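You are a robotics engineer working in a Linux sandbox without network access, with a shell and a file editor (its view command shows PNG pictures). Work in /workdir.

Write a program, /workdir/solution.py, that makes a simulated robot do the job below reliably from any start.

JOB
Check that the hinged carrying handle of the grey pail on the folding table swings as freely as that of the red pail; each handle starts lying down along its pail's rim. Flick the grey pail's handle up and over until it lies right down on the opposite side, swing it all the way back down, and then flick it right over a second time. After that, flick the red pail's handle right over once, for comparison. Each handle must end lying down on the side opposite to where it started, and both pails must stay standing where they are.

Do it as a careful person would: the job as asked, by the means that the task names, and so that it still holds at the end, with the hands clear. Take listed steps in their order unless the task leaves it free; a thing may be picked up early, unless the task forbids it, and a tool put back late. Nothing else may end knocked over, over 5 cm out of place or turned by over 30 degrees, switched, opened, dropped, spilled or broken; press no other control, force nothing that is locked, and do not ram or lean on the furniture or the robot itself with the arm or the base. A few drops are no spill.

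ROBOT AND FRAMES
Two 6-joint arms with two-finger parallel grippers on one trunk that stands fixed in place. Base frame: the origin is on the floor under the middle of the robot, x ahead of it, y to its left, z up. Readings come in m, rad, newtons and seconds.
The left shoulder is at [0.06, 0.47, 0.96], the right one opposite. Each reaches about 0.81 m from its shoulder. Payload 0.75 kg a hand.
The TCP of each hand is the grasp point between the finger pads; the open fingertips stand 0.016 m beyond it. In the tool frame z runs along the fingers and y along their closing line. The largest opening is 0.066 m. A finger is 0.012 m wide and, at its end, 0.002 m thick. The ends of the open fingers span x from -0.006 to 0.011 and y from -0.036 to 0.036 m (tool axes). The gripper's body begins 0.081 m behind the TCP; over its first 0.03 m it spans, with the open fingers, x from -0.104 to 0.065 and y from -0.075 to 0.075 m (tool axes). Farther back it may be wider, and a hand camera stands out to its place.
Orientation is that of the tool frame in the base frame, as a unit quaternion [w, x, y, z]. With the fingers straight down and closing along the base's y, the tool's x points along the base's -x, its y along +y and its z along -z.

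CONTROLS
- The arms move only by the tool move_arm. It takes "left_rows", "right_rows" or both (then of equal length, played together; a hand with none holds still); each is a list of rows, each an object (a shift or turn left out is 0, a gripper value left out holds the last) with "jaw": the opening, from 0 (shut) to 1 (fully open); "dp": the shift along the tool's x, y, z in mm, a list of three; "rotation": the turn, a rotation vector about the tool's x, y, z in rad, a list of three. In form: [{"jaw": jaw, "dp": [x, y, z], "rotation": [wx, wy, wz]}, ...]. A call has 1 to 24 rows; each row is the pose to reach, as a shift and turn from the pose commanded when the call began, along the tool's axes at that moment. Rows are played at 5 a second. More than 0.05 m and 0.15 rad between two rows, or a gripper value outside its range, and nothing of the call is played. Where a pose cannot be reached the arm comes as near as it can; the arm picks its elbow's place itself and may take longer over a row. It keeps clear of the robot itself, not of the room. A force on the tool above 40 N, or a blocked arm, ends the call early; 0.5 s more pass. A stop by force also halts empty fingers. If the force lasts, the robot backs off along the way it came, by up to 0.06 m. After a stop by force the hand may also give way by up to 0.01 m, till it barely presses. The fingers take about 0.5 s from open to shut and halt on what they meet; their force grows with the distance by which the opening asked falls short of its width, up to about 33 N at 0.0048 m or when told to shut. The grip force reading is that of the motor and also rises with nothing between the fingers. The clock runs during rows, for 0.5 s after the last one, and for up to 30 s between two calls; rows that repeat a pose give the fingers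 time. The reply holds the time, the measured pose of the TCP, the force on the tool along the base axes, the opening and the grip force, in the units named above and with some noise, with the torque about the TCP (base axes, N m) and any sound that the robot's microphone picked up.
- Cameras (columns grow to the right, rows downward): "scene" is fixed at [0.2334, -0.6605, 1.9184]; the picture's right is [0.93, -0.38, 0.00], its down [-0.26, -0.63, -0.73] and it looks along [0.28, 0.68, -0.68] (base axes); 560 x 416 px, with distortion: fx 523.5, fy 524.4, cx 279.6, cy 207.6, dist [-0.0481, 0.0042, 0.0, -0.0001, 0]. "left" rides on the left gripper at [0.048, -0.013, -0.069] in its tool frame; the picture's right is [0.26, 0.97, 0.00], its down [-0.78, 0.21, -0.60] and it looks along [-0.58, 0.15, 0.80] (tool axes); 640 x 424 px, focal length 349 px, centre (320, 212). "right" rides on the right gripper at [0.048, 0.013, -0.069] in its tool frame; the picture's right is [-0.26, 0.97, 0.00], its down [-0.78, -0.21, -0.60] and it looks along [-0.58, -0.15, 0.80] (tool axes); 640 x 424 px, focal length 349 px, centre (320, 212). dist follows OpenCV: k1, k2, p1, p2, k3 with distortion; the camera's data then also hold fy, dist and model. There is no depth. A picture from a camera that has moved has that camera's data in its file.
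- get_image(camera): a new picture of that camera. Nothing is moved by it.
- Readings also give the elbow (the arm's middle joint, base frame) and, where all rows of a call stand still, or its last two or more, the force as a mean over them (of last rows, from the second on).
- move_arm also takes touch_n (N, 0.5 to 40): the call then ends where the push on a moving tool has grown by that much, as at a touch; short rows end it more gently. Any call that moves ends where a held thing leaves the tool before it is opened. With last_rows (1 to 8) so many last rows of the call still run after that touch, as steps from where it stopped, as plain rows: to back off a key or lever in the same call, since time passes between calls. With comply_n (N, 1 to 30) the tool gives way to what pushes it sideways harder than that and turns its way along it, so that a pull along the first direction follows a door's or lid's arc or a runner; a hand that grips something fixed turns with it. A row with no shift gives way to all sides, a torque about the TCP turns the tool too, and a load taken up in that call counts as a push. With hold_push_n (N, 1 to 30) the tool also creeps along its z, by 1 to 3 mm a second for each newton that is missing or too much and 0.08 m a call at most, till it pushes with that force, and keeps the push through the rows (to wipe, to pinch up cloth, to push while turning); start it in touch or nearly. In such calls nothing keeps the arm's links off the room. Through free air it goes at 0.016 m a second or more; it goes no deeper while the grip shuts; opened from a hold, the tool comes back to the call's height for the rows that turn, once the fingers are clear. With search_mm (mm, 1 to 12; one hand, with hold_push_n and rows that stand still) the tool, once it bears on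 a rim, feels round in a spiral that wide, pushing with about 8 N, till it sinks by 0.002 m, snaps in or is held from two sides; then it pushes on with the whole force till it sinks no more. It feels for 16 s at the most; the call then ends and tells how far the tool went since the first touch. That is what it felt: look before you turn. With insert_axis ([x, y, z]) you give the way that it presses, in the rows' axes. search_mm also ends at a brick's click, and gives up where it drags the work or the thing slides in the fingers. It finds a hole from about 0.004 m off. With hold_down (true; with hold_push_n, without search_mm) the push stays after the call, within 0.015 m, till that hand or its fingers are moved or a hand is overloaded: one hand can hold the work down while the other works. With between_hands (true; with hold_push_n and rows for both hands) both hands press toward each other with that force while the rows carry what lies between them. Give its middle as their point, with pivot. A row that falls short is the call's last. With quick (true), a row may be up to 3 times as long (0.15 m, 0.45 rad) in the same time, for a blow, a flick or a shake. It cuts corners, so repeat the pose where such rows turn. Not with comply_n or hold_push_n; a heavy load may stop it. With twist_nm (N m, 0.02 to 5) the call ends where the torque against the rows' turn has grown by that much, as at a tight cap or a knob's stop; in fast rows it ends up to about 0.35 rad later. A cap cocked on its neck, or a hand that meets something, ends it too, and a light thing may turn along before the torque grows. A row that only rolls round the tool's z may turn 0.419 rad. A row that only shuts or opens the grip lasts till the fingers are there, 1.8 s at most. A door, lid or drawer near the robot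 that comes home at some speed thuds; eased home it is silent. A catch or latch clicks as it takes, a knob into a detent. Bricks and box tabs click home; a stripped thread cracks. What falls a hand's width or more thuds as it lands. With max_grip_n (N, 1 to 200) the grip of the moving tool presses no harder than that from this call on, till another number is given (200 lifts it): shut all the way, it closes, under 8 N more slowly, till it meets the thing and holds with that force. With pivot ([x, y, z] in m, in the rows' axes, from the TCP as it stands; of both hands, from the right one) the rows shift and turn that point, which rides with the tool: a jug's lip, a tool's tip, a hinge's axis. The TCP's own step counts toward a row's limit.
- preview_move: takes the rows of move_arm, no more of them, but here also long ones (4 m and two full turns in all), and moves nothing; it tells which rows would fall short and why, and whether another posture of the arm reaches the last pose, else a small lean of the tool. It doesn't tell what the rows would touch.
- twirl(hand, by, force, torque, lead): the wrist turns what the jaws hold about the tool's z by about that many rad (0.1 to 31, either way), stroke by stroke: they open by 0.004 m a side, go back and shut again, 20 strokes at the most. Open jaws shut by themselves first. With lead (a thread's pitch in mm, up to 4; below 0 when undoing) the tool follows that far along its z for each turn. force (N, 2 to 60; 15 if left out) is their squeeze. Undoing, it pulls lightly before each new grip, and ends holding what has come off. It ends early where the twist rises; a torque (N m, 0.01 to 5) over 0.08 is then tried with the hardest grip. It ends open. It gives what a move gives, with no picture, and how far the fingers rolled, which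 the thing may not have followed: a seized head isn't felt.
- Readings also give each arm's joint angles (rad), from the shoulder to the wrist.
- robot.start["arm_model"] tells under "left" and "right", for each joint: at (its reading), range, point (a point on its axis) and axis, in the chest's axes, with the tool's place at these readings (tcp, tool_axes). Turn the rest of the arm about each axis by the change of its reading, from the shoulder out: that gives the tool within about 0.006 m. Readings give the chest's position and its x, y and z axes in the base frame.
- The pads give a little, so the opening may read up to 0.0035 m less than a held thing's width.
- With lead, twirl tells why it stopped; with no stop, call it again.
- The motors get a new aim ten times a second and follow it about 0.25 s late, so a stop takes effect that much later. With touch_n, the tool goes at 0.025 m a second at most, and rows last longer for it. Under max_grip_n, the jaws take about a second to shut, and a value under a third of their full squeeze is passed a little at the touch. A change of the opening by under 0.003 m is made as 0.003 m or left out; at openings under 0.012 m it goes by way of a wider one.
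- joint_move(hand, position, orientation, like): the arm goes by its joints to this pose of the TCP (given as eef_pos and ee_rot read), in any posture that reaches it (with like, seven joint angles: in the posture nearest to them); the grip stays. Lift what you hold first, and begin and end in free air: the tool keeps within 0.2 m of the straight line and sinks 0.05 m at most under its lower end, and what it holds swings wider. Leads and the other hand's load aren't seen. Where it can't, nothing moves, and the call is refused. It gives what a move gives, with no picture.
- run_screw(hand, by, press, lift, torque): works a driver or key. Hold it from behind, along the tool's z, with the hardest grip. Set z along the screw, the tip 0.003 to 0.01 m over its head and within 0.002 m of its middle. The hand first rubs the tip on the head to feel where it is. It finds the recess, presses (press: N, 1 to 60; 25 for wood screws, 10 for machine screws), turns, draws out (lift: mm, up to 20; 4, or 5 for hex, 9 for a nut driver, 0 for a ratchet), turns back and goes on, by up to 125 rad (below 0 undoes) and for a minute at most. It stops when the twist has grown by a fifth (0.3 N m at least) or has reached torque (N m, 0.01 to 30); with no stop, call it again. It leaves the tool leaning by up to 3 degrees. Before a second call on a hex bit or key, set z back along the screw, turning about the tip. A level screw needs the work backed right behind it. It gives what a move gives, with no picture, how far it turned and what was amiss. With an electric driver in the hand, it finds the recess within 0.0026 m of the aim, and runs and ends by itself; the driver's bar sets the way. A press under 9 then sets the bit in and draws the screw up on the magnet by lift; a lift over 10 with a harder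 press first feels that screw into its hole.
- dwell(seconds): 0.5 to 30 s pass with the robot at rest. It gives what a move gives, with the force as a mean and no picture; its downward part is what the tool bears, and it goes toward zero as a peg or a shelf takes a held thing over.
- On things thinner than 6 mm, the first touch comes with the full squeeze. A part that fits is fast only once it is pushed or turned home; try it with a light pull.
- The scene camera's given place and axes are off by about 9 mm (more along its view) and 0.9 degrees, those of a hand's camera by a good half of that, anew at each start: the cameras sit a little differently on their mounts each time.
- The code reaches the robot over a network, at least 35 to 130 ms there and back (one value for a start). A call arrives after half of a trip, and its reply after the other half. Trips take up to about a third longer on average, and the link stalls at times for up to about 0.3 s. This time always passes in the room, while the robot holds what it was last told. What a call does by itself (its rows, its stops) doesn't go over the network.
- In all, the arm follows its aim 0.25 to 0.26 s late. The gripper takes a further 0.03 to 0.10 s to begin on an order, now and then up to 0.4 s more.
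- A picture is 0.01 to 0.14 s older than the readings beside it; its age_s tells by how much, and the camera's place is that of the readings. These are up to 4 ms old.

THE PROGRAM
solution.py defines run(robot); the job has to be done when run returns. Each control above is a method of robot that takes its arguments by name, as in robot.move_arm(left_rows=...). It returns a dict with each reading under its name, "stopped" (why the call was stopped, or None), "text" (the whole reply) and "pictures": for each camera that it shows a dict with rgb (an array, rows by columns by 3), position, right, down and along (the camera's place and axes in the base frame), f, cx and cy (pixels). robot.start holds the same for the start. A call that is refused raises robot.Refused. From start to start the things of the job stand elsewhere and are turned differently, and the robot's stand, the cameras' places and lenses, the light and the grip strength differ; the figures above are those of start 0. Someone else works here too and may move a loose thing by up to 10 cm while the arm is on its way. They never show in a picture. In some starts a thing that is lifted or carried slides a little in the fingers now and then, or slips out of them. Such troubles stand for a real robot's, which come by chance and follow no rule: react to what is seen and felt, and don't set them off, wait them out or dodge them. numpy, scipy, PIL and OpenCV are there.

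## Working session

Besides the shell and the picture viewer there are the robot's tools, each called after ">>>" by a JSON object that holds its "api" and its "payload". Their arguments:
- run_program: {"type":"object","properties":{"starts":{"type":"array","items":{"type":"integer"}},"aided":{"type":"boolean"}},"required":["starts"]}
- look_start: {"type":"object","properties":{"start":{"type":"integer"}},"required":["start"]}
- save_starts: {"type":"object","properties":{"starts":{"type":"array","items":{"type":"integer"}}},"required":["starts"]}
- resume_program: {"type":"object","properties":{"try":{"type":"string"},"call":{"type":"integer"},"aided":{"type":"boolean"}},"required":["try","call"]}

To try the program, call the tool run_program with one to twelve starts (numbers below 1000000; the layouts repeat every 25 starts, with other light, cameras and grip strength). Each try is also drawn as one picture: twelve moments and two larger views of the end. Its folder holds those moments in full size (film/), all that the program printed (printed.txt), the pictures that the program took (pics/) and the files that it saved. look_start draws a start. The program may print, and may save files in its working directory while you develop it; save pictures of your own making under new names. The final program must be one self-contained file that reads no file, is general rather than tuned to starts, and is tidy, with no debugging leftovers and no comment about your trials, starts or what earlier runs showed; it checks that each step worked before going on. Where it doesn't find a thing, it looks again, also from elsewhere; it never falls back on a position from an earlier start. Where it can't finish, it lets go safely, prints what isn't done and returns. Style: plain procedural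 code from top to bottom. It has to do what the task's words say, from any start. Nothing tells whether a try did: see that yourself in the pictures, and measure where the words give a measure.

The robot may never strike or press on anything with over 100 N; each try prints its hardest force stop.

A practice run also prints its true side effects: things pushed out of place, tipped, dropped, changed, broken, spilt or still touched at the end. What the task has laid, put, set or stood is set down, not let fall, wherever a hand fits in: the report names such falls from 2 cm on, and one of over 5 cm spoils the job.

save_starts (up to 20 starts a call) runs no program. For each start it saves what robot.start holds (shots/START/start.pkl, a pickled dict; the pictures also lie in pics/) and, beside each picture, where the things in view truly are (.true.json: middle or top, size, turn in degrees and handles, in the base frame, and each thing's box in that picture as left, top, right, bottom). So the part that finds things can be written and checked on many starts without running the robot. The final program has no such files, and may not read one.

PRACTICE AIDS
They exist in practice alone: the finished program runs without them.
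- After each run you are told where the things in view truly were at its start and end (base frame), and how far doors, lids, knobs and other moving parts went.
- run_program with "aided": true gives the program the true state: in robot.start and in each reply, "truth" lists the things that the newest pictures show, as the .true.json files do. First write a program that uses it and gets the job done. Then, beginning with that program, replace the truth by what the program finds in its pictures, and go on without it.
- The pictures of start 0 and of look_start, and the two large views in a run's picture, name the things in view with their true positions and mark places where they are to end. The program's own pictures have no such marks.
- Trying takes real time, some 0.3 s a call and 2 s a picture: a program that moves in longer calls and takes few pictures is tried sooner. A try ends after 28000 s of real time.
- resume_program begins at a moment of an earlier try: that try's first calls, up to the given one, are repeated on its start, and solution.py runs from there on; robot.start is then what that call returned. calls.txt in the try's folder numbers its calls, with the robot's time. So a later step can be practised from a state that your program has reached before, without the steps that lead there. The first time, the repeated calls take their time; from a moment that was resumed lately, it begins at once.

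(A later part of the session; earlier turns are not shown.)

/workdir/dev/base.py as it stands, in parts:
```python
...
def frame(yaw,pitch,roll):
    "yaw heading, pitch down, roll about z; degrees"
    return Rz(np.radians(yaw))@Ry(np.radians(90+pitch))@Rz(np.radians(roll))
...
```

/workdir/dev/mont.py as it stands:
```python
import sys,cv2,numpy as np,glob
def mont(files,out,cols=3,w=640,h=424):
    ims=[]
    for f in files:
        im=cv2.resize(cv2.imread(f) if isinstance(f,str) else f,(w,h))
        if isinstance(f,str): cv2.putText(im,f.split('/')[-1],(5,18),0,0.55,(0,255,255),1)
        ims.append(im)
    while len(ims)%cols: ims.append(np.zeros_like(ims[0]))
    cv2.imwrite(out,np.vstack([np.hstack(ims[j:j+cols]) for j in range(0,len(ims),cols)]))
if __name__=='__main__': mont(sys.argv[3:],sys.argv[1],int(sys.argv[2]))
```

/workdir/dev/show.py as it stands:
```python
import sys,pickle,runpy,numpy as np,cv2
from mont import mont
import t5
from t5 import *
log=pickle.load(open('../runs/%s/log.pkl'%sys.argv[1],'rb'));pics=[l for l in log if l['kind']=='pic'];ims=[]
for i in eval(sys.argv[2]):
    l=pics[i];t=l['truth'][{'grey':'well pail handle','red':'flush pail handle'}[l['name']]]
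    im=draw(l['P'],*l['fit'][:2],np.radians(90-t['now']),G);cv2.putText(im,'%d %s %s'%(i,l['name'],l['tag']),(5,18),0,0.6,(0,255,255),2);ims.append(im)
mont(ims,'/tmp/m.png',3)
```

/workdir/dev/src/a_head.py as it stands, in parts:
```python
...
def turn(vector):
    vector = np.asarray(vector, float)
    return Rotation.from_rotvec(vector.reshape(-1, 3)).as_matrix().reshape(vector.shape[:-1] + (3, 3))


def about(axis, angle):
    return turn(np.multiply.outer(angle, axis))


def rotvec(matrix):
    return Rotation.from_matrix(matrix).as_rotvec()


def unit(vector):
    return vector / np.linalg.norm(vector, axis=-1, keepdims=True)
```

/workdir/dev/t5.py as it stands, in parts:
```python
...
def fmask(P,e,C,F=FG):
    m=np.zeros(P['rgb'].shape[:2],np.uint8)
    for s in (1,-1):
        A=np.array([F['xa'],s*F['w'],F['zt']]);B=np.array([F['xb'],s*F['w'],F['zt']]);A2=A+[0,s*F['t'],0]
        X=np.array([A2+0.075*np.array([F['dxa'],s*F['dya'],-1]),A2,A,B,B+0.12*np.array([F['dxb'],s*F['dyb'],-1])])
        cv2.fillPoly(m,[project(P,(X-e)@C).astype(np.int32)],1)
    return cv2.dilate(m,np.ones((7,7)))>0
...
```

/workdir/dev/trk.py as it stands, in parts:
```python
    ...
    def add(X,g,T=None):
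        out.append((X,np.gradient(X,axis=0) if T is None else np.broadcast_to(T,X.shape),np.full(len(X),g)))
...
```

View /workdir/start0/pics/000_scene.png

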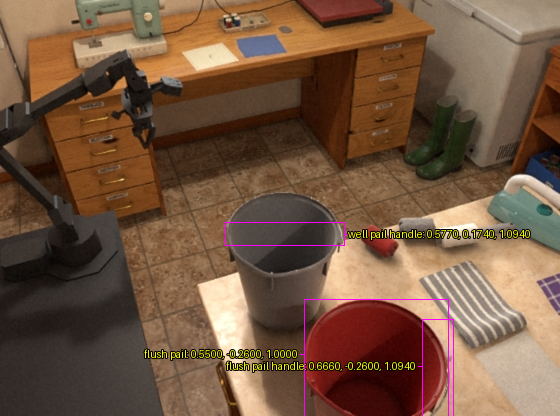

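```bash
cd /workdir/dev; python - <<'E'
import pickle
for r in ('014_start0',):
    log=pickle.load(open('../runs/%s/log.pkl'%r,'rb'));pics=[l for l in log if l['kind']=='pic']
    print([(i,l['name'],l['tag'],round(l['fit'][2],2)) for i,l in enumerate(pics)])
E
python show.py 014_start0 "[0,1,4,5,11,12,15,23,26]"
```

```text
[(0, 'grey', 'aimed', 0.56), (1, 'grey', 'b90', 0.45), (2, 'grey', 'b40', 0.4), (3, 'grey', 'b15', 0.4), (4, 'grey', 'b0', 0.4), (5, 'grey', 'a8', 0.49), (6, 'grey', 'a30', 0.5), (7, 'grey', 'a55', 0.49), (8, 'grey', 'a80', 0.5), (9, 'grey', 'a112', 0.63), (10, 'grey', 'out', 0.74), (11, 'grey', 'aimed', 0.56), (12, 'grey', 'b90', 0.44), (13, 'grey', 'b40', 0.43), (14, 'grey', 'b15', 0.42), (15, 'grey', 'b0', 0.34), (16, 'grey', 'a8', 0.49), (17, 'grey', 'a30', 0.17), (18, 'grey', 'a55', 0.16), (19, 'grey', 'a80', 0.11), (20, 'grey', 'a112', 0.07), (21, 'grey', 'out', 0.13), (22, 'red', 'aimed', 0.63), (23, 'red', 'b90', 0.62), (24, 'red', 'b40', 0.57), (25, 'red', 'b15', 0.56), (26, 'red', 'b0', 0.59), (27, 'red', 'a8', 0.58), (28, 'red', 'a30', 0.53), (29, 'red', 'a55', 0.44), (30, 'red', 'a80', 0.31), (31, 'red', 'a112', 0.39), (32, 'red', 'out', 0)]
```

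View /tmp/m.png

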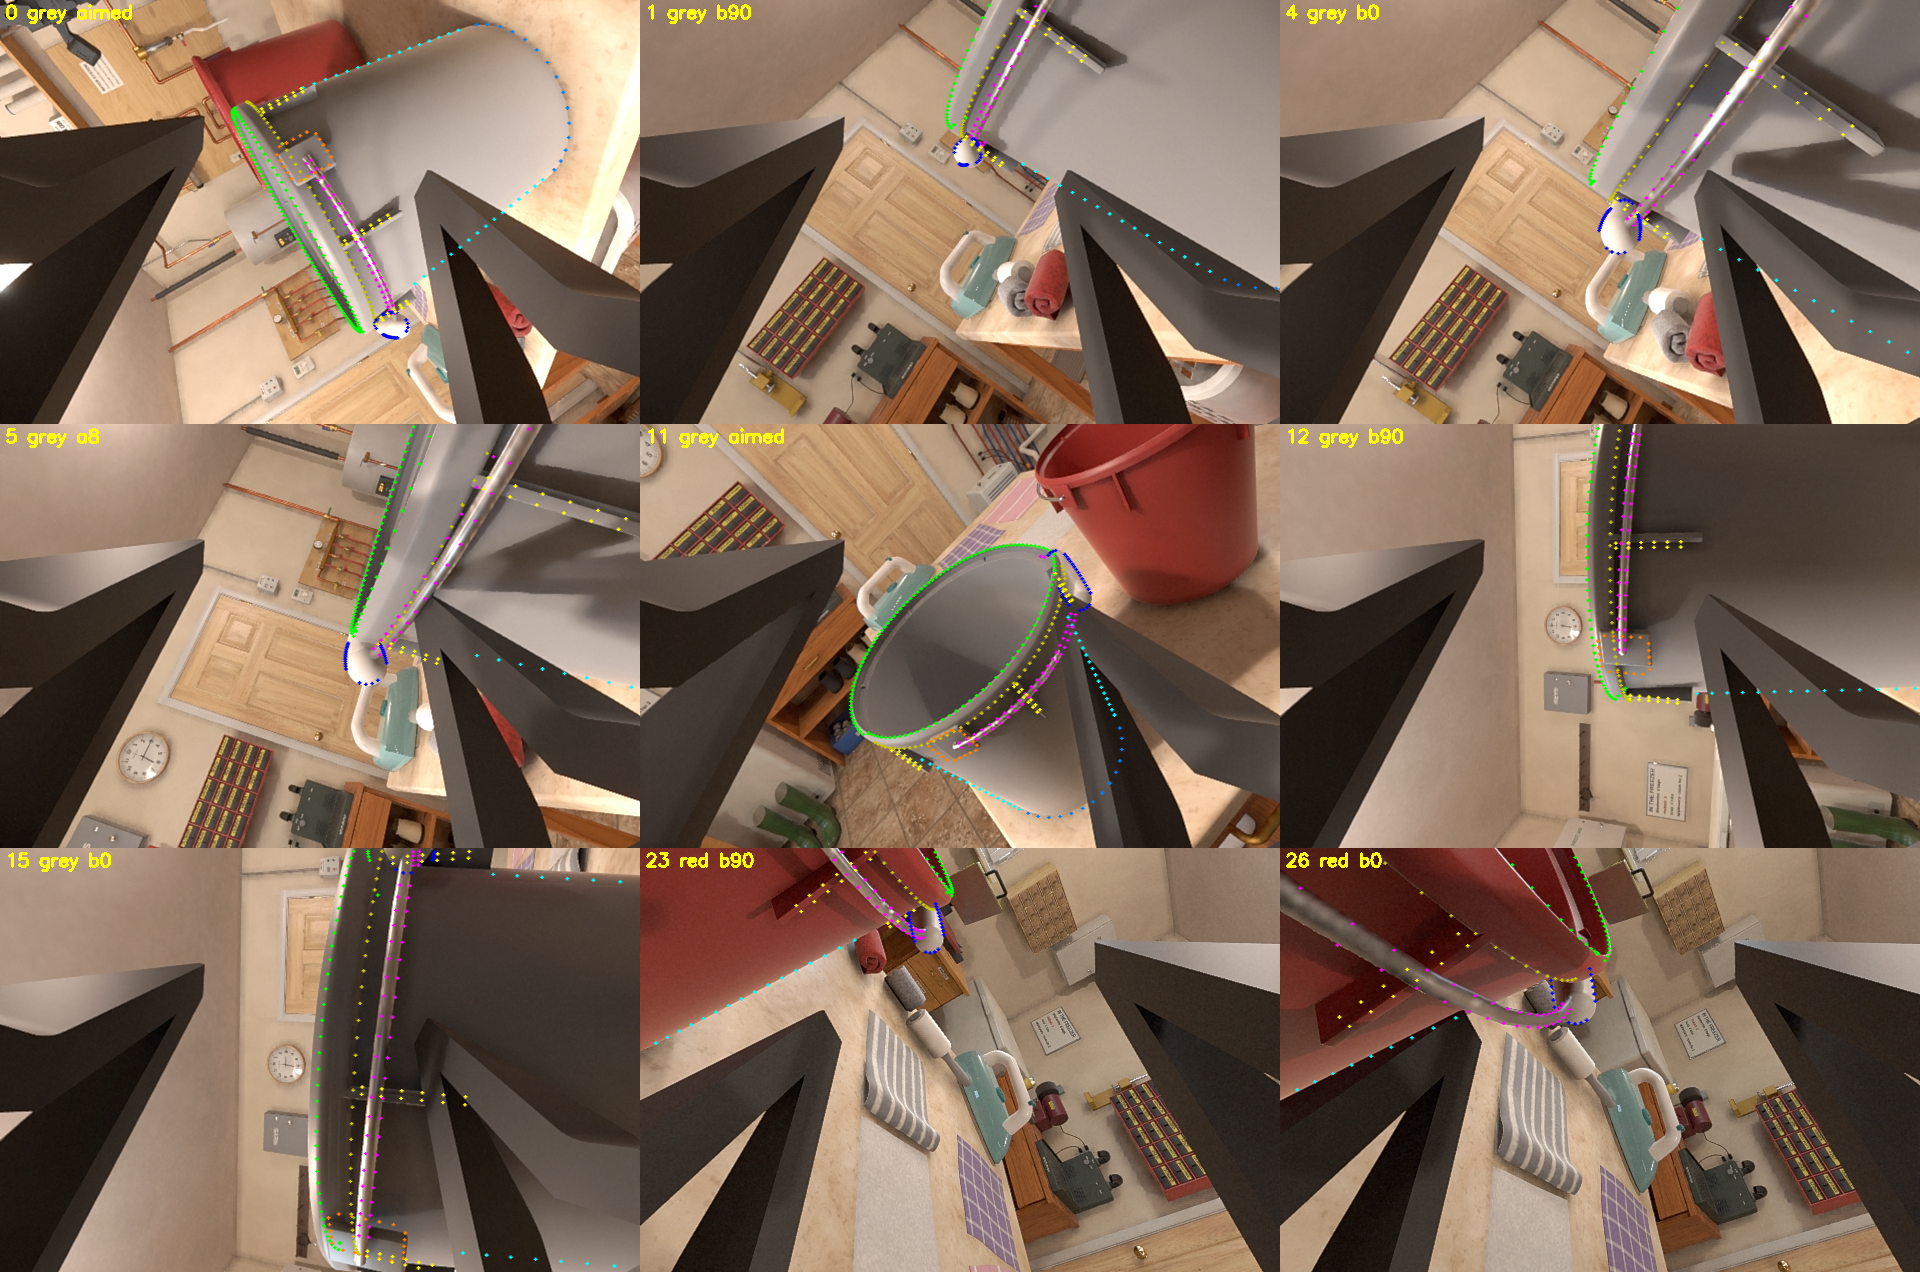

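```bash
cd /workdir/dev; python - <<'E'
import pickle,cv2,numpy as np
from mont import mont
log=pickle.load(open('../runs/014_start0/log.pkl','rb'));pics=[l for l in log if l['kind']=='pic']
def g(i,x0,y0,w=320,h=212,gam=0.6):
    im=pics[i]['P']['rgb'][y0:y0+h,x0:x0+w,::-1];im=(255*(im/255.)**gam).astype(np.uint8)
    return cv2.resize(im,(960,636),interpolation=cv2.INTER_CUBIC)
mont([g(4,290,0,gam=1),g(13,270,200,gam=0.5),g(7,300,0,gam=1),g(0,200,60,gam=1)],'/tmp/m.png',2,960,636)
E
```

```text
(no output)
```

View /tmp/m.png

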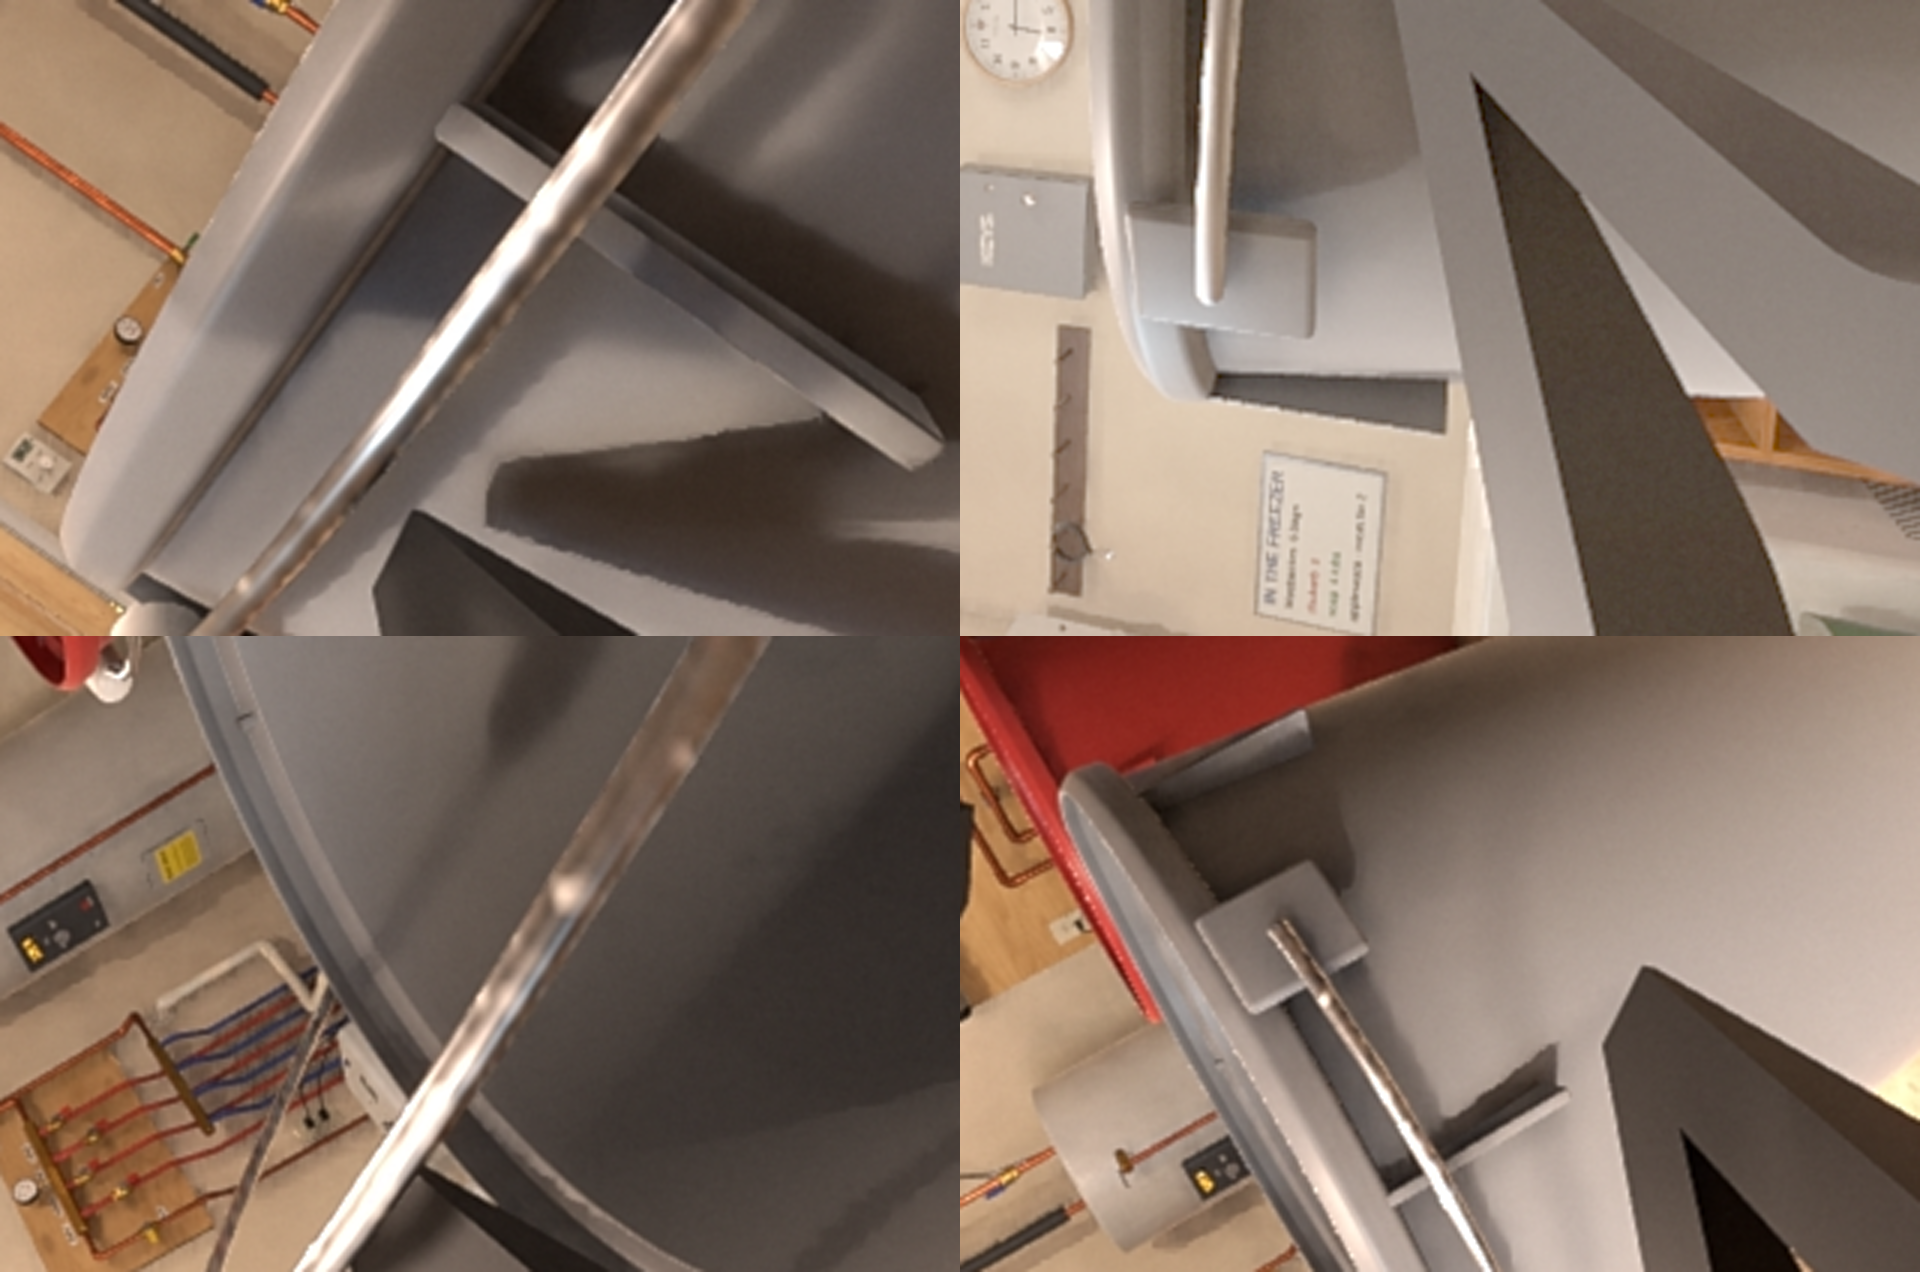

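```bash
cd /workdir/dev; python - <<'E'
import pickle,glob,numpy as np
ks=set();fs=[]
for f in sorted(glob.glob('../shots/*/start.pkl')):
    s=pickle.load(open(f,'rb'))
    for h in ('left','right'):
        P=s['pictures'][h];ks.add(tuple(sorted(P)));fs.append((P['f'],P['cx'],P['cy'],*P['rgb'].shape[:2]))
print(ks);fs=np.array(fs);print(fs.min(0),fs.max(0))
from scipy.spatial.transform import Rotation as R
for n in (0,1,2,27):
  s=pickle.load(open(f'../shots/{n}/start.pkl','rb'))
  for h in ('left','right'):
    P=s['pictures'][h];w,x,y,z=s[h+'_ee_rot'];A=R.from_quat([x,y,z,w]).as_matrix()
    print(n,h,((np.array(P['position'])-s[h+'_eef_pos'])@A).round(4),R.from_matrix(A.T@np.c_[P['right'],P['down'],P['along']]).as_rotvec().round(4))
print([k for k in s])
E
cat > src/c_see.py <<'E'

# ---------------------------------------------------------------- fitting edges to a picture
# Edges are points with their tangents and lengths. A view is the camera's place and axes in their frame.


def prepare(picture, mask=None):
    rgb = np.asarray(picture['rgb'])
    return {'rgb': rgb, 'log': cv2.GaussianBlur(np.log(rgb.astype(np.float32) + 20), (0, 0), 0.7),
            'f': picture['f'], 'centre': np.array([picture['cx'], picture['cy']]) - 0.5,
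            'free': np.ones(rgb.shape[:2], np.float32) if mask is None else mask}


def project(image, view, points):
    seen = (points - view[0]) @ view[1]
    return image['f'] * seen[..., :2] / np.maximum(seen[..., 2:], 0.005) + image['centre']


def pick(plane, pixels):
    flat = pixels.reshape(len(pixels), -1, 2).astype(np.float32)
    return cv2.remap(plane, flat, None, cv2.INTER_LINEAR).reshape(pixels.shape[:-1] + plane.shape[2:])


def shifted(view, step):
    return view[0] + step[:3], turn(step[3:]) @ view[1]


def step_between(view, other):
    return np.r_[other[0] - view[0], rotvec(other[1] @ view[1].T)]


def spaced_samples(image, view, edges):
    """Visible edge points about 7 px apart: pixels, normals, and how a step of the view shifts them."""
    points, tangents, lengths = edges
    rays = points - view[0]
    planes = np.cross(tangents, rays)
    depth, pixels = np.maximum(rays @ view[1][:, 2], 0.005), project(image, view, points)
    normals = planes @ view[1][:, :2]
    size = np.linalg.norm(normals, axis=1) + 1e-9
    run = lengths * image['f'] * size / depth ** 2 * (depth > 0.03) * (pick(image['free'], pixels) > 0.9)
    keep = np.diff(np.floor(np.cumsum(run) / 7), prepend=0) > 0
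    rates = -(image['f'] / depth / size)[:, None] * np.c_[planes, np.cross(rays, planes)]
    spaced_samples.keep = keep  #DEV
    return pixels[keep], (normals / size[:, None])[keep], rates[keep]


def edge_profiles(image, pixels, normals, reach):
    """How much the picture looks like a sharp edge at each offset along the normals, from 0 to 1."""
    line = pixels[:, None] + np.arange(-reach - 1, reach + 2)[:, None] * normals[:, None]
    along = normals[:, None, ::-1] * [1, -1]
    colours = np.mean([pick(image['log'], line + k * along) for k in (-3, -1, 1, 3)], 0)
    change = (colours[:, 2:] - colours[:, :-2]) / 2
    grey = change.mean(2)
    if image.get('dark'):
        slope = np.maximum(change[..., 0], 0) / 3
    else:
        slope = np.sqrt(grey ** 2 + 4 * ((change - grey[..., None]) ** 2).sum(2))
    free = pick(image['free'], line) > 0.9
    slope *= free[:, 2:] & free[:, :-2]
    return slope / (slope + 0.015 + gaussian_filter1d(slope, 4, axis=1, mode='nearest'))


def search_view(image, edges_from, view, root, start):
    """Random search, coarse to fine, over steps root @ u of the view, where u is a standard normal."""
    here = shifted(view, root @ start)
    pixels, normals, rates = spaced_samples(image, here, edges_from(here[0]))
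    if len(pixels) < 20:
        return start
    rates = rates @ root
    reach = int(min(3 * np.linalg.norm(rates, axis=1).max() + 8, 70))
    profiles = edge_profiles(image, pixels, normals, reach)
    profiles -= gaussian_filter1d(profiles, 4, axis=1, mode='nearest')
    rows, random = np.arange(len(pixels)) * (2 * reach + 1), np.random.default_rng(0)
    tries = np.r_[[start], random.normal(size=(3000, 6))]
    for blur, keep in ((5, 150), (3.5, 100), (2.5, 60), (1.5, 40), (1, 20), (0.7, 1)):
        soft = gaussian_filter1d(maximum_filter1d(profiles, max(2 * int(blur) - 1, 1), axis=1), 0.6 * blur, axis=1)
        soft[:, [0, -1]] = soft.mean()
        offsets = np.clip(np.rint((tries - start) @ rates.T).astype(int) + reach, 0, 2 * reach)
        best = tries[np.argsort(0.3 * (tries ** 2).sum(1) - soft.ravel()[offsets + rows].sum(1))[:keep]]
        scatter = np.linalg.cholesky(np.linalg.inv(4 * rates.T @ rates / len(rates) / blur ** 2 + 2 * np.eye(6)))
        tries = np.r_[best, best[random.integers(keep, size=2500)] + random.normal(size=(2500, 6)) @ scatter.T]
    return best[0]


def nearest_edges(image, view, edges, reach):
    """For each sample the offset and the weight of the best edge within reach, and its rates."""
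    pixels, normals, rates = spaced_samples(image, view, edges)
    if not len(pixels):
        return np.zeros(1), np.zeros(1), np.zeros((1, 6))
    profiles = edge_profiles(image, pixels, normals, reach + 6)[:, 5:-5]
    before, middle, after = profiles[:, :-2], profiles[:, 1:-1], profiles[:, 2:]
    offsets, peak = np.arange(-reach, reach + 1), (middle >= before) & (middle > after)
    best = np.arange(len(pixels)), (peak * middle * np.exp(-(offsets / reach) ** 2)).argmax(1)
    part = (before - after) / 2 / np.minimum(before - 2 * middle + after, -1e-6)
    return (offsets + part.clip(-0.5, 0.5))[best], (peak * np.clip(2.5 * middle - 0.5, 0, 1))[best], rates


def fit_view(image, edges_from, view, spread):
    """Refine an expected view with covariance spread. Returns the step, its covariance and a score."""
    root, u = np.linalg.cholesky(spread), np.zeros(6)
    for _ in range(2):
        u = search_view(image, edges_from, view, root, u)
    for reach in (4, 3, 3, 2, 2):
        here = shifted(view, root @ u)
        offsets, strength, rates = nearest_edges(image, here, edges_from(here[0]), reach)
        rates, change = rates @ root, np.zeros(6)
        for _ in range(3):
            weights = strength / (1 + ((offsets - rates @ change) / (0.4 * reach)) ** 2) / 3
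            information = rates.T @ (rates * weights[:, None]) + np.eye(6)
            change = np.linalg.solve(information, rates.T @ (weights * offsets) - u)
        u = u + change
    score = (strength * (np.abs(offsets) < 1.2)).sum() / max(len(offsets), 60)
    return root @ u, root @ np.linalg.inv(information) @ root.T, score


def line_edge(start, end, count):
    start, end = np.asarray(start, float), np.asarray(end, float)
    return (start + np.outer((np.arange(count) + 0.5) / count, end - start), np.tile(unit(end - start), (count, 1)),
            np.full(count, np.linalg.norm(end - start) / count))


def joined(parts):
    return tuple(np.concatenate(column) for column in zip(*parts))

E
cat > src/c_shape.py <<'E'

# ---------------------------------------------------------------- the shape of a pail
# A pail has its middle on the hinge axis; its axes are x away from the spout, y along the hinge, z up.
# The handle's angle counts from +x over the top.

G = dict(lip_r=0.1148, lip_z=0.013, lip_a=0.0036, lip_b=0.007, lip_shear=0.0, spout=0.0087, spout_w=0.345, spout_dip=0.0,
         wall=0.1125, foot_r=0.088, foot_z=-0.22, wire=0.1263, wire_r=0.0018, wire_2=0.0, wire_4=0.0,
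         roller=0.1253, roller_l=0.0428, roller_r=0.0103, roller_r2=0.0091,
         lug_out=0.1233, lug_w=0.014, lug_top=0.014, lug_bot=-0.0155, lug_round=0.0015, lug_tilt=0.0,
         rib_out=0.116, rib_tilt=0.1, rib_z=-0.035, rib_t=0.0013, rib_round=0.0005)


def tube_edges(eye, centres, radius):
    tangents = np.gradient(centres, axis=0)
    across = unit(np.cross(tangents, centres - eye)) * np.reshape(radius, (-1, 1))
    return joined((centres + side * across, unit(tangents), np.linalg.norm(tangents, axis=1)) for side in (1, -1))


def box_edges(eye, centre, axes, half, rounding):
    """The edges of a box with rounded corners that border a face turned to the eye."""
    parts = []
    for k, a, b in itertools.product(range(3), (1, -1), (1, -1)):
        along, first, second = axes[k], a * axes[k - 1], b * axes[k - 2]
        middle = centre + first * (half[k - 1] - rounding) + second * (half[k - 2] - rounding)
        facing = np.array([first, second]) @ (eye - middle)
        out = unit(first + second if facing.min() > 0 else abs(facing[1]) * first + abs(facing[0]) * second)
        reach = along * (half[k] - rounding)
        points, tangents, lengths = line_edge(middle + rounding * out - reach, middle + rounding * out + reach, 14)
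        parts.append((points, tangents, lengths * (facing.max() > 0)))
    return joined(parts)


def in_sight(eye, edges, slack):
    """The edges, with no length where the wall or the lip is in the way by more than slack."""
    rays = edges[0] - eye
    hidden = np.zeros(len(rays), bool)
    for radius, slope, low, high in ((G['wall'], (G['foot_r'] - G['wall']) / G['foot_z'], G['foot_z'], 0.008),
                                     (G['lip_r'] + 0.002, 0, 0.008, 0.018)):
        level = radius + slope * eye[2]
        a = rays[:, 0] ** 2 + rays[:, 1] ** 2 - (slope * rays[:, 2]) ** 2
        b = rays[:, :2] @ eye[:2] - level * slope * rays[:, 2]
        square = b * b - a * (eye[:2] @ eye[:2] - level ** 2)
        for side in (1, -1):
            t = (side * np.sqrt(np.maximum(square, 0)) - b) / a
            height = eye[2] + t * rays[:, 2]
            hidden |= (square > 0) & (t > 0) & ((1 - t) * np.linalg.norm(rays, axis=1) > slack) & (height > low) & (height < high)
    return edges[0], edges[1], edges[2] * ~hidden


def round_edges(eye, spout=True):
    """Outlines of the lip, the wall and the foot."""
    turns = np.linspace(0, 2 * np.pi, 360, endpoint=False)
    outward = np.c_[np.cos(turns), np.sin(turns), 0 * turns]
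    bump = spout * np.exp(-((turns - np.pi) / G['spout_w']) ** 2)
    ring = outward * (G['lip_r'] + G['spout'] * bump)[:, None] + np.outer(G['lip_z'] - G['spout_dip'] * bump, Z)
    tangents = np.gradient(ring, axis=0)
    across = unit(np.cross(tangents, Z))
    up = (eye[2] - ring[:, 2]) / G['lip_b']
    out = (((eye - ring) * across).sum(1) - G['lip_shear'] * up) / G['lip_a']
    parts = []
    for side in (1, -1):
        touch = np.arctan2(up, out) + side * np.arccos(1 / np.maximum(np.hypot(out, up), 1))
        points = (ring + across * (G['lip_a'] * np.cos(touch) + G['lip_shear'] * np.sin(touch))[:, None]
                  + np.outer(G['lip_b'] * np.sin(touch), Z))
        shown = (np.hypot(out, up) > 1) & ((np.cos(touch) > -0.3) | (np.sin(touch) > 0))
        parts.append(in_sight(eye, (points, unit(tangents), np.linalg.norm(tangents, axis=1) * shown), 0.04))
    slope = (G['foot_r'] - G['wall']) / G['foot_z']
    level = G['wall'] + slope * eye[2]
    for side in (1, -1):
        out = about(Z, side * np.arccos(min(level / np.hypot(*eye[:2]), 1))) @ unit(eye * [1, 1, 0])
        points, tangents, lengths = line_edge(*[out * (G['wall'] + slope * z) + z * Z for z in (G['foot_z'] + 0.01, -0.04)], 90)
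        parts.append((points, tangents, lengths * (np.hypot(*eye[:2]) > level + 0.02)))
    parts.append((outward * G['foot_r'] + G['foot_z'] * Z, np.cross(Z, outward), 0.0015 * (outward @ eye > level + 0.02)))
    return joined(parts)


def fitting_edges(eye):
    """Edges of the two lugs and the six ribs under the lip."""
    parts = []
    for side in (1, -1):
        axes = (about(Z, side * np.pi / 2) @ about(Y, -G['lug_tilt'])).T
        parts.append(box_edges(eye, axes[0] * (G['lug_out'] - 0.01) * [1, 1, 0] + Z * (G['lug_top'] + G['lug_bot']) / 2, axes,
                               (0.01, G['lug_w'], (G['lug_top'] - G['lug_bot']) / 2), G['lug_round']))
    for angle in np.radians(np.arange(0, 360, 60)):
        axes = (about(Z, angle) @ about(Y, -G['rib_tilt'])).T
        centre = about(Z, angle) @ [G['rib_out'] - 0.008, 0, G['rib_z'] + 0.021]
        parts.append(box_edges(eye, centre, axes, (0.008, G['rib_t'], 0.021), G['rib_round']))
    return in_sight(eye, joined(parts), 0.0005)


def handle_edges(eye, angle):
    """Outlines of the wire and of the roller on it."""
    bow = np.array([np.cos(angle), 0, np.sin(angle)])
    around, along = np.radians(np.linspace(2, 68, 90)), np.linspace(-0.9, 0.9, 30)
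    radius = G['wire'] + G['wire_2'] * np.cos(2 * around) + G['wire_4'] * np.cos(4 * around)
    parts = [tube_edges(eye, np.outer(radius * np.sin(around), bow) + np.outer(side * radius * np.cos(around), Y), G['wire_r'])
             for side in (1, -1)]
    parts.append(tube_edges(eye, G['roller'] * bow + np.outer(G['roller_l'] * along, Y),
                            G['roller_r'] + (G['roller_r2'] - G['roller_r']) * along ** 2))
    return in_sight(eye, joined(parts), 0.002)


def pail_edges(eye, angle):
    return joined([round_edges(eye), fitting_edges(eye)] + ([] if angle is None else [handle_edges(eye, angle)]))

E
cat > lib.py <<'E'
import pickle,sys,time,glob,json,os
LOG=[]
for _f in 'a_head b_arm c_see c_shape'.split(): exec(compile(open('/workdir/dev/src/%s.py'%_f).read(),_f,'exec'))
from mont import mont
np.set_printoptions(linewidth=200,suppress=True,precision=2)
NAMES={'grey':'well pail handle','red':'flush pail handle'}
def draw(image,view,edges,z=1,gam=0.8,res=False):
    im=(255*(image['rgb'][:,:,::-1]/255.)**gam).astype(np.uint8)
    im=cv2.resize(im,None,fx=z,fy=z,interpolation=cv2.INTER_CUBIC)
    px=spaced_samples(image,view,edges)[0];off,w,_=nearest_edges(image,view,edges,2)
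    for p,o,k in zip(px,off,w): cv2.circle(im,tuple(int(round(((v+0.5)*z-0.5)*8)) for v in p),9,(0,255,0) if k>0.4 and abs(o)<1.2 else (255,0,255),-1,cv2.LINE_AA,3)
    return im
E
cat > mkviews.py <<'E'
from lib import *
import t5
V=[]
for r in ['014_start0']+[os.path.basename(p) for p in sorted(glob.glob('../runs/016_*'))]:
    log=pickle.load(open('../runs/%s/log.pkl'%r,'rb'));mount=log[0]['mount']
    for i,l in enumerate([l for l in log if l['kind']=='pic']):
        if l['fit'][2]<0.3: continue
        P=l['P'];free=(~t5.fmask(P,*mount[l['hand']])).astype(np.uint8)
        V.append(dict(run=r,i=i,name=l['name'],tag=l['tag'],P={k:P[k] for k in ('rgb','f','cx','cy')},free=free,view=l['fit'][:2],th=np.radians(90-l['truth'][NAMES[l['name']]]['now'])))
print(len(V));pickle.dump(V,open('views2.pkl','wb'))
E
python mkviews.py
cat > ba2.py <<'E'
from lib import *
V=pickle.load(open('views2.pkl','rb'))
def img(v): return prepare(v['P'],v['free'].astype(np.float32))
def bundle(V,free,Ks):
    G0=dict(G);sig=np.array([0.005]*3+[0.03]*3)
    for K in Ks:
        nf=len(free);H=np.zeros((nf,nf));B=np.zeros(nf);back=[];sc=[]
        for v in V:
            I=img(v);view=v['view'];E=pail_edges(view[0],v['th']);px,n,_=spaced_samples(I,view,E);keep=spaced_samples.keep
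            off,w,J=nearest_edges(I,view,E,K);Jg=[]
            for k in free:
                G[k]+=1e-6;Jg.append(((project(I,view,pail_edges(view[0],v['th'])[0][keep])-px)*n).sum(1)/1e-6);G[k]-=1e-6
            Jg=np.clip(np.array(Jg).T,-2e4,2e4);W=w/(1+(off/(0.4*K))**2)/3
            A=np.linalg.inv(J.T@(J*W[:,None])+np.diag(1/sig**2));C=Jg.T@(J*W[:,None]);b=J.T@(W*off)
            H+=Jg.T@(Jg*W[:,None])-C@A@C.T;B+=Jg.T@(W*off)-C@A@b;back.append((A,C,b));sc.append((w*(abs(off)<1.2)).mean())
        for j,k in enumerate(free): s=0.2 if k in('spout_w','rib_tilt','lug_tilt') else 0.003;H[j,j]+=1/s**2;B[j]-=(G[k]-G0[k])/s**2
        d=np.linalg.solve(H,B)*1.5
        for j,k in enumerate(free): G[k]+=d[j]
        for v,(A,C,b) in zip(V,back): v['view']=shifted(v['view'],A@(b-C.T@d/1.5)*1.0-A@C.T@d/3)
        print(K,round(np.mean(sc),4),flush=True)
    sd=np.sqrt(np.diag(np.linalg.inv(H)))
    print({k:(round(float(G[k]),5),round(float(sd[j])*1000,2)) for j,k in enumerate(free)})
def refit(V,s=(0.002,0.01)):
    for v in V:
        st,_,v['score']=fit_view(img(v),lambda e:pail_edges(e,v['th']),v['view'],np.diag(np.r_[[s[0]]*3,[s[1]]*3]**2));v['view']=shifted(v['view'],st)
if __name__=='__main__':
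    t=time.time();refit(V[:27]);print(time.time()-t,np.array([v['score'] for v in V[:27]]))
    mont([draw(img(v),v['view'],pail_edges(v['view'][0],v['th']),1.5) for v in [V[i] for i in (0,4,13,15)]],'/tmp/m.png',2,960,636)
E
python ba2.py
```

```text
{('age_s', 'along', 'cx', 'cy', 'down', 'f', 'position', 'rgb', 'right')}
[349.4 320.  212.  424.  640. ] [349.4 320.  212.  424.  640. ]
0 left [ 0.0474 -0.0132 -0.0695] [-0.5426 -0.4188  1.2659]
0 right [ 0.0471  0.0127 -0.0684] [-0.4467 -0.5827  1.761 ]
1 left [ 0.0474 -0.0132 -0.0694] [-0.543  -0.4157  1.266 ]
1 right [ 0.0474  0.0125 -0.0682] [-0.4474 -0.5811  1.759 ]
2 left [ 0.0477 -0.013  -0.069 ] [-0.5434 -0.4198  1.2643]
2 right [ 0.0473  0.0126 -0.0681] [-0.4499 -0.5851  1.7596]
27 left [ 0.0475 -0.0132 -0.0693] [-0.5424 -0.4176  1.2642]
27 right [ 0.0473  0.0123 -0.0682] [-0.4468 -0.5817  1.7596]
['stopped', 'text', 'clock', 'left_eef_pos', 'left_ee_rot', 'left_force', 'left_ft_torque', 'left_width', 'left_finger_force', 'left_joint angles', 'left_elbow', 'right_eef_pos', 'right_ee_rot', 'right_force', 'right_ft_torque', 'right_width', 'right_finger_force', 'right_joint angles', 'right_elbow', 'chest position', 'chest axes', 'pictures', 'arm_model']
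165
2.581064224243164 [0.67 0.51 0.58 0.57 0.55 0.56 0.64 0.54 0.48 0.46 0.42 0.49 0.57 0.57 0.64 0.45 0.6  0.59 0.71 0.74 0.67 0.62 0.56 0.57 0.55 0.43 0.55]
```

View /tmp/m.png

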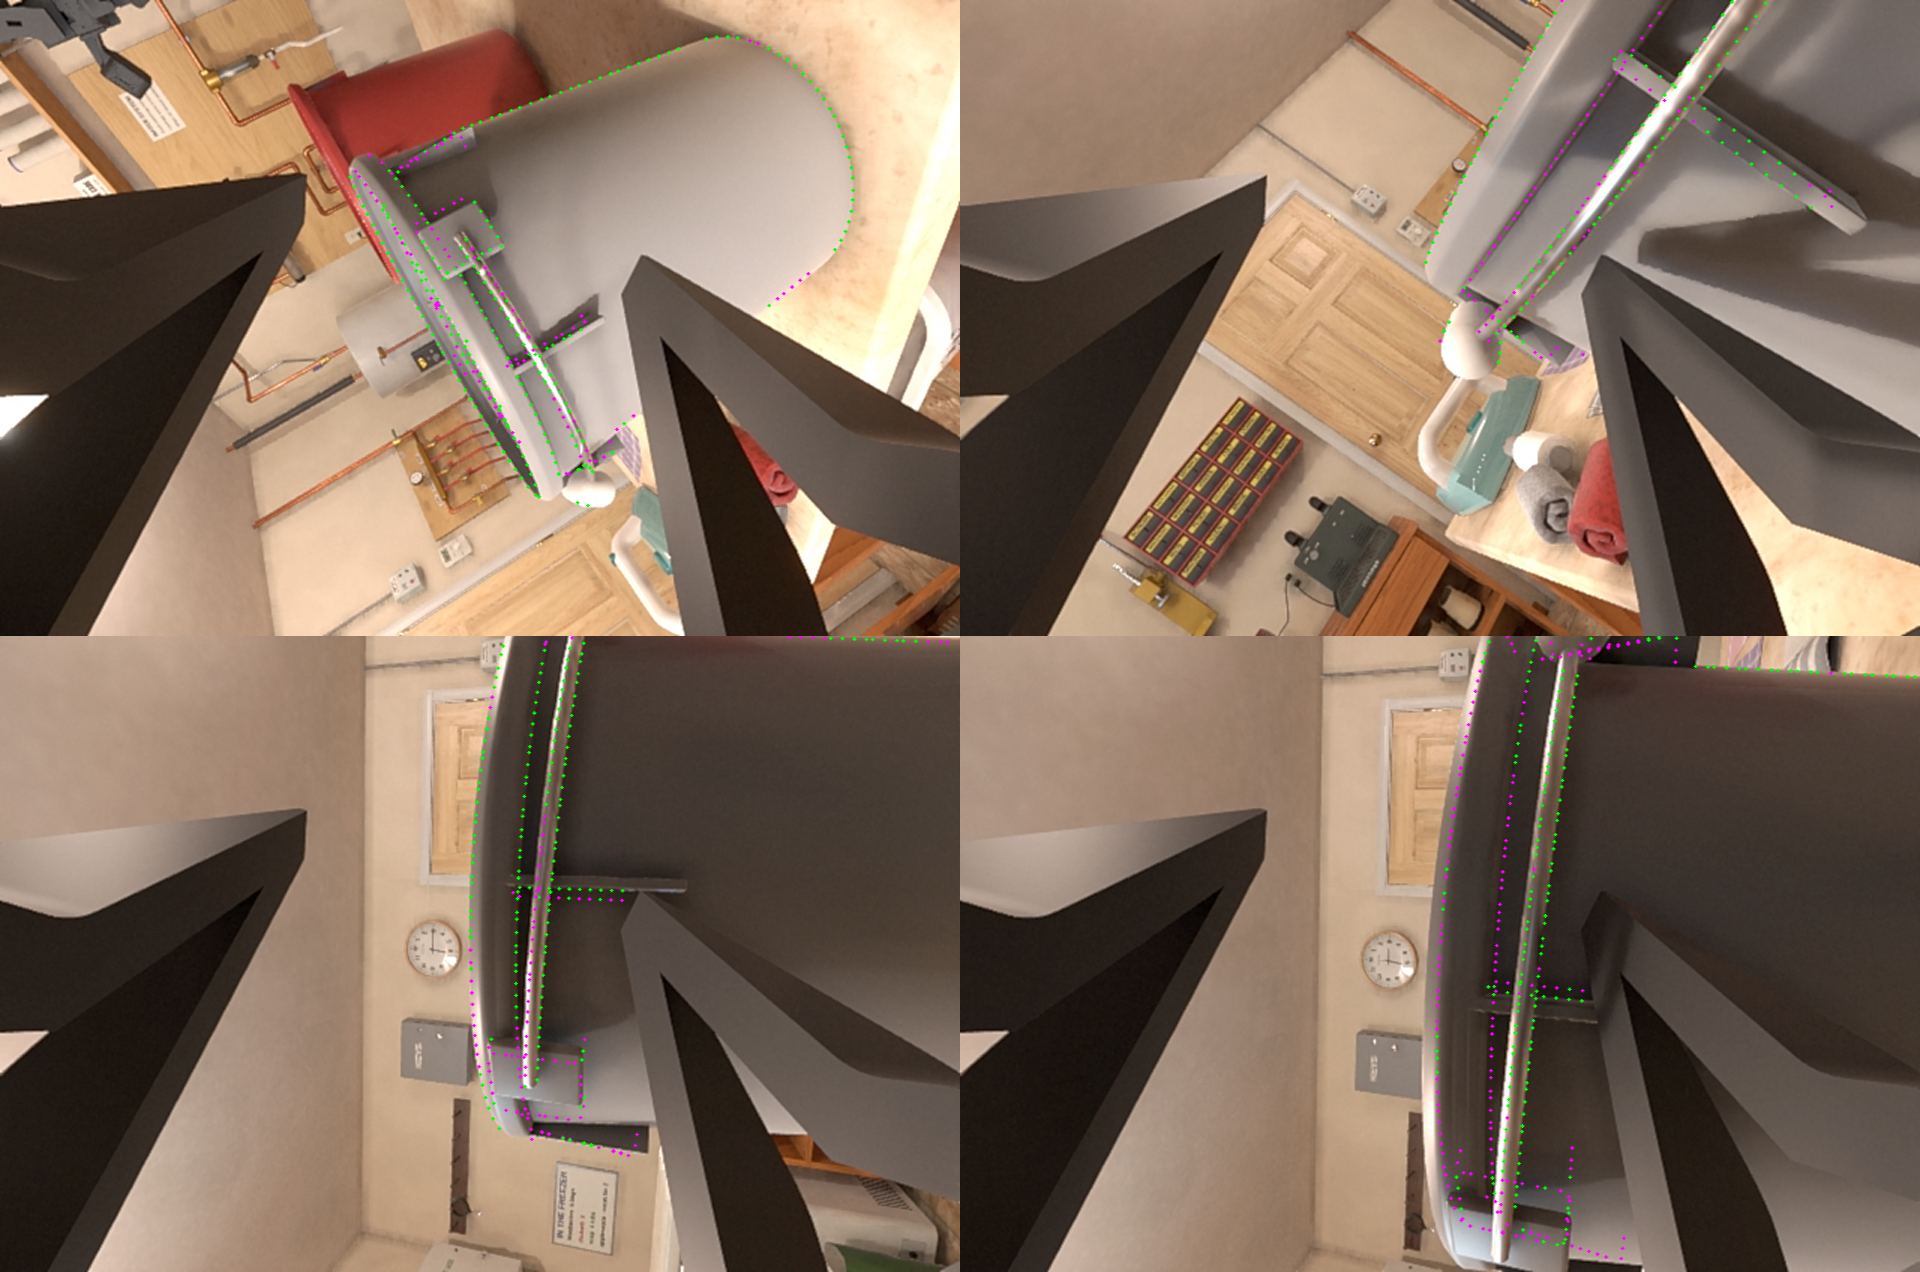

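```bash
cd /workdir/dev; cat > ba3.py <<'E'
from ba2 import *
G['rib_z']=-0.0405;G['rib_out']=0.1165
W=[v for v in V if v['tag'] in('view','aimed','out')]
W=W[::2]+[V[i] for i in (1,2,9,18,19)]
refit(W)
free=[k for k in G if k not in ('foot_z','lug_round','rib_round')]
bundle(W,free,(3,3,3,2,2,2,2,2))
pickle.dump(G,open('G.pkl','wb'))
refit(V);pickle.dump(V,open('views2.pkl','wb'))
print(np.array([v['score'] for v in V]))
mont([draw(img(v),v['view'],pail_edges(v['view'][0],v['th']),1.5) for v in [V[i] for i in (0,4,13,15)]],'/tmp/m.png',2,960,636)
E
time python ba3.py
```

```text
3 0.5908
3 0.6234
3 0.6392
2 0.6544
2 0.6577
2 0.6652
2 0.6691
2 0.6711
{'lip_r': (0.11671, 0.14), 'lip_z': (0.0125, 0.07), 'lip_a': (0.00379, 0.06), 'lip_b': (0.00766, 0.03), 'lip_shear': (0.00078, 0.05), 'spout': (0.00754, 0.17), 'spout_w': (0.26667, 6.31), 'spout_dip': (6e-05, 0.16), 'wall': (0.11352, 0.13), 'foot_r': (0.0893, 0.17), 'wire': (0.12734, 0.15), 'wire_r': (0.00205, 0.03), 'wire_2': (-0.00012, 0.13), 'wire_4': (0.00016, 0.1), 'roller': (0.12634, 0.17), 'roller_l': (0.0428, 3.0), 'roller_r': (0.01044, 0.11), 'roller_r2': (0.00894, 0.2), 'lug_out': (0.12373, 0.15), 'lug_w': (0.01356, 0.1), 'lug_top': (0.01285, 0.13), 'lug_bot': (-0.0162, 0.15), 'lug_tilt': (-0.02248, 6.5), 'rib_out': (0.11943, 0.13), 'rib_tilt': (0.04612, 4.62), 'rib_z': (-0.04065, 0.12), 'rib_t': (0.00119, 0.05)}
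[0.67 0.58 0.74 0.7  0.67 0.69 0.67 0.61 0.7  0.5  0.55 0.67 0.82 0.75 0.76 0.71 0.62 0.71 0.71 0.74 0.7  0.68 0.66 0.63 0.55 0.45 0.52 0.71 0.69 0.62 0.55 0.68 0.69 0.67 0.58 0.66 0.65 0.61 0.77
 0.59 0.73 0.66 0.62 0.71 0.7  0.76 0.81 0.81 0.69 0.73 0.77 0.79 0.87 0.73 0.65 0.62 0.61 0.59 0.58 0.65 0.67 0.66 0.62 0.67 0.71 0.73 0.69 0.74 0.66 0.74 0.77 0.76 0.77 0.7  0.65 0.83 0.83 0.82
 0.83 0.83 0.77 0.63 0.67 0.67 0.73 0.65 0.38 0.42 0.54 0.52 0.5  0.55 0.58 0.73 0.51 0.73 0.76 0.66 0.65 0.68 0.67 0.75 0.69 0.75 0.74 0.77 0.63 0.57 0.61 0.7  0.71 0.6  0.48 0.55 0.68 0.73 0.75
 0.81 0.65 0.8  0.61 0.66 0.63 0.66 0.51 0.74 0.69 0.62 0.64 0.81 0.65 0.66 0.63 0.69 0.64 0.67 0.56 0.7  0.7  0.61 0.67 0.6  0.7  0.56 0.66 0.68 0.64 0.57 0.49 0.64 0.7  0.69 0.54 0.66 0.72 0.59
 0.54 0.67 0.79 0.63 0.6  0.69 0.6  0.81 0.71]
real	1m57.008s
user	2m20.505s
sys	0m1.645s
```

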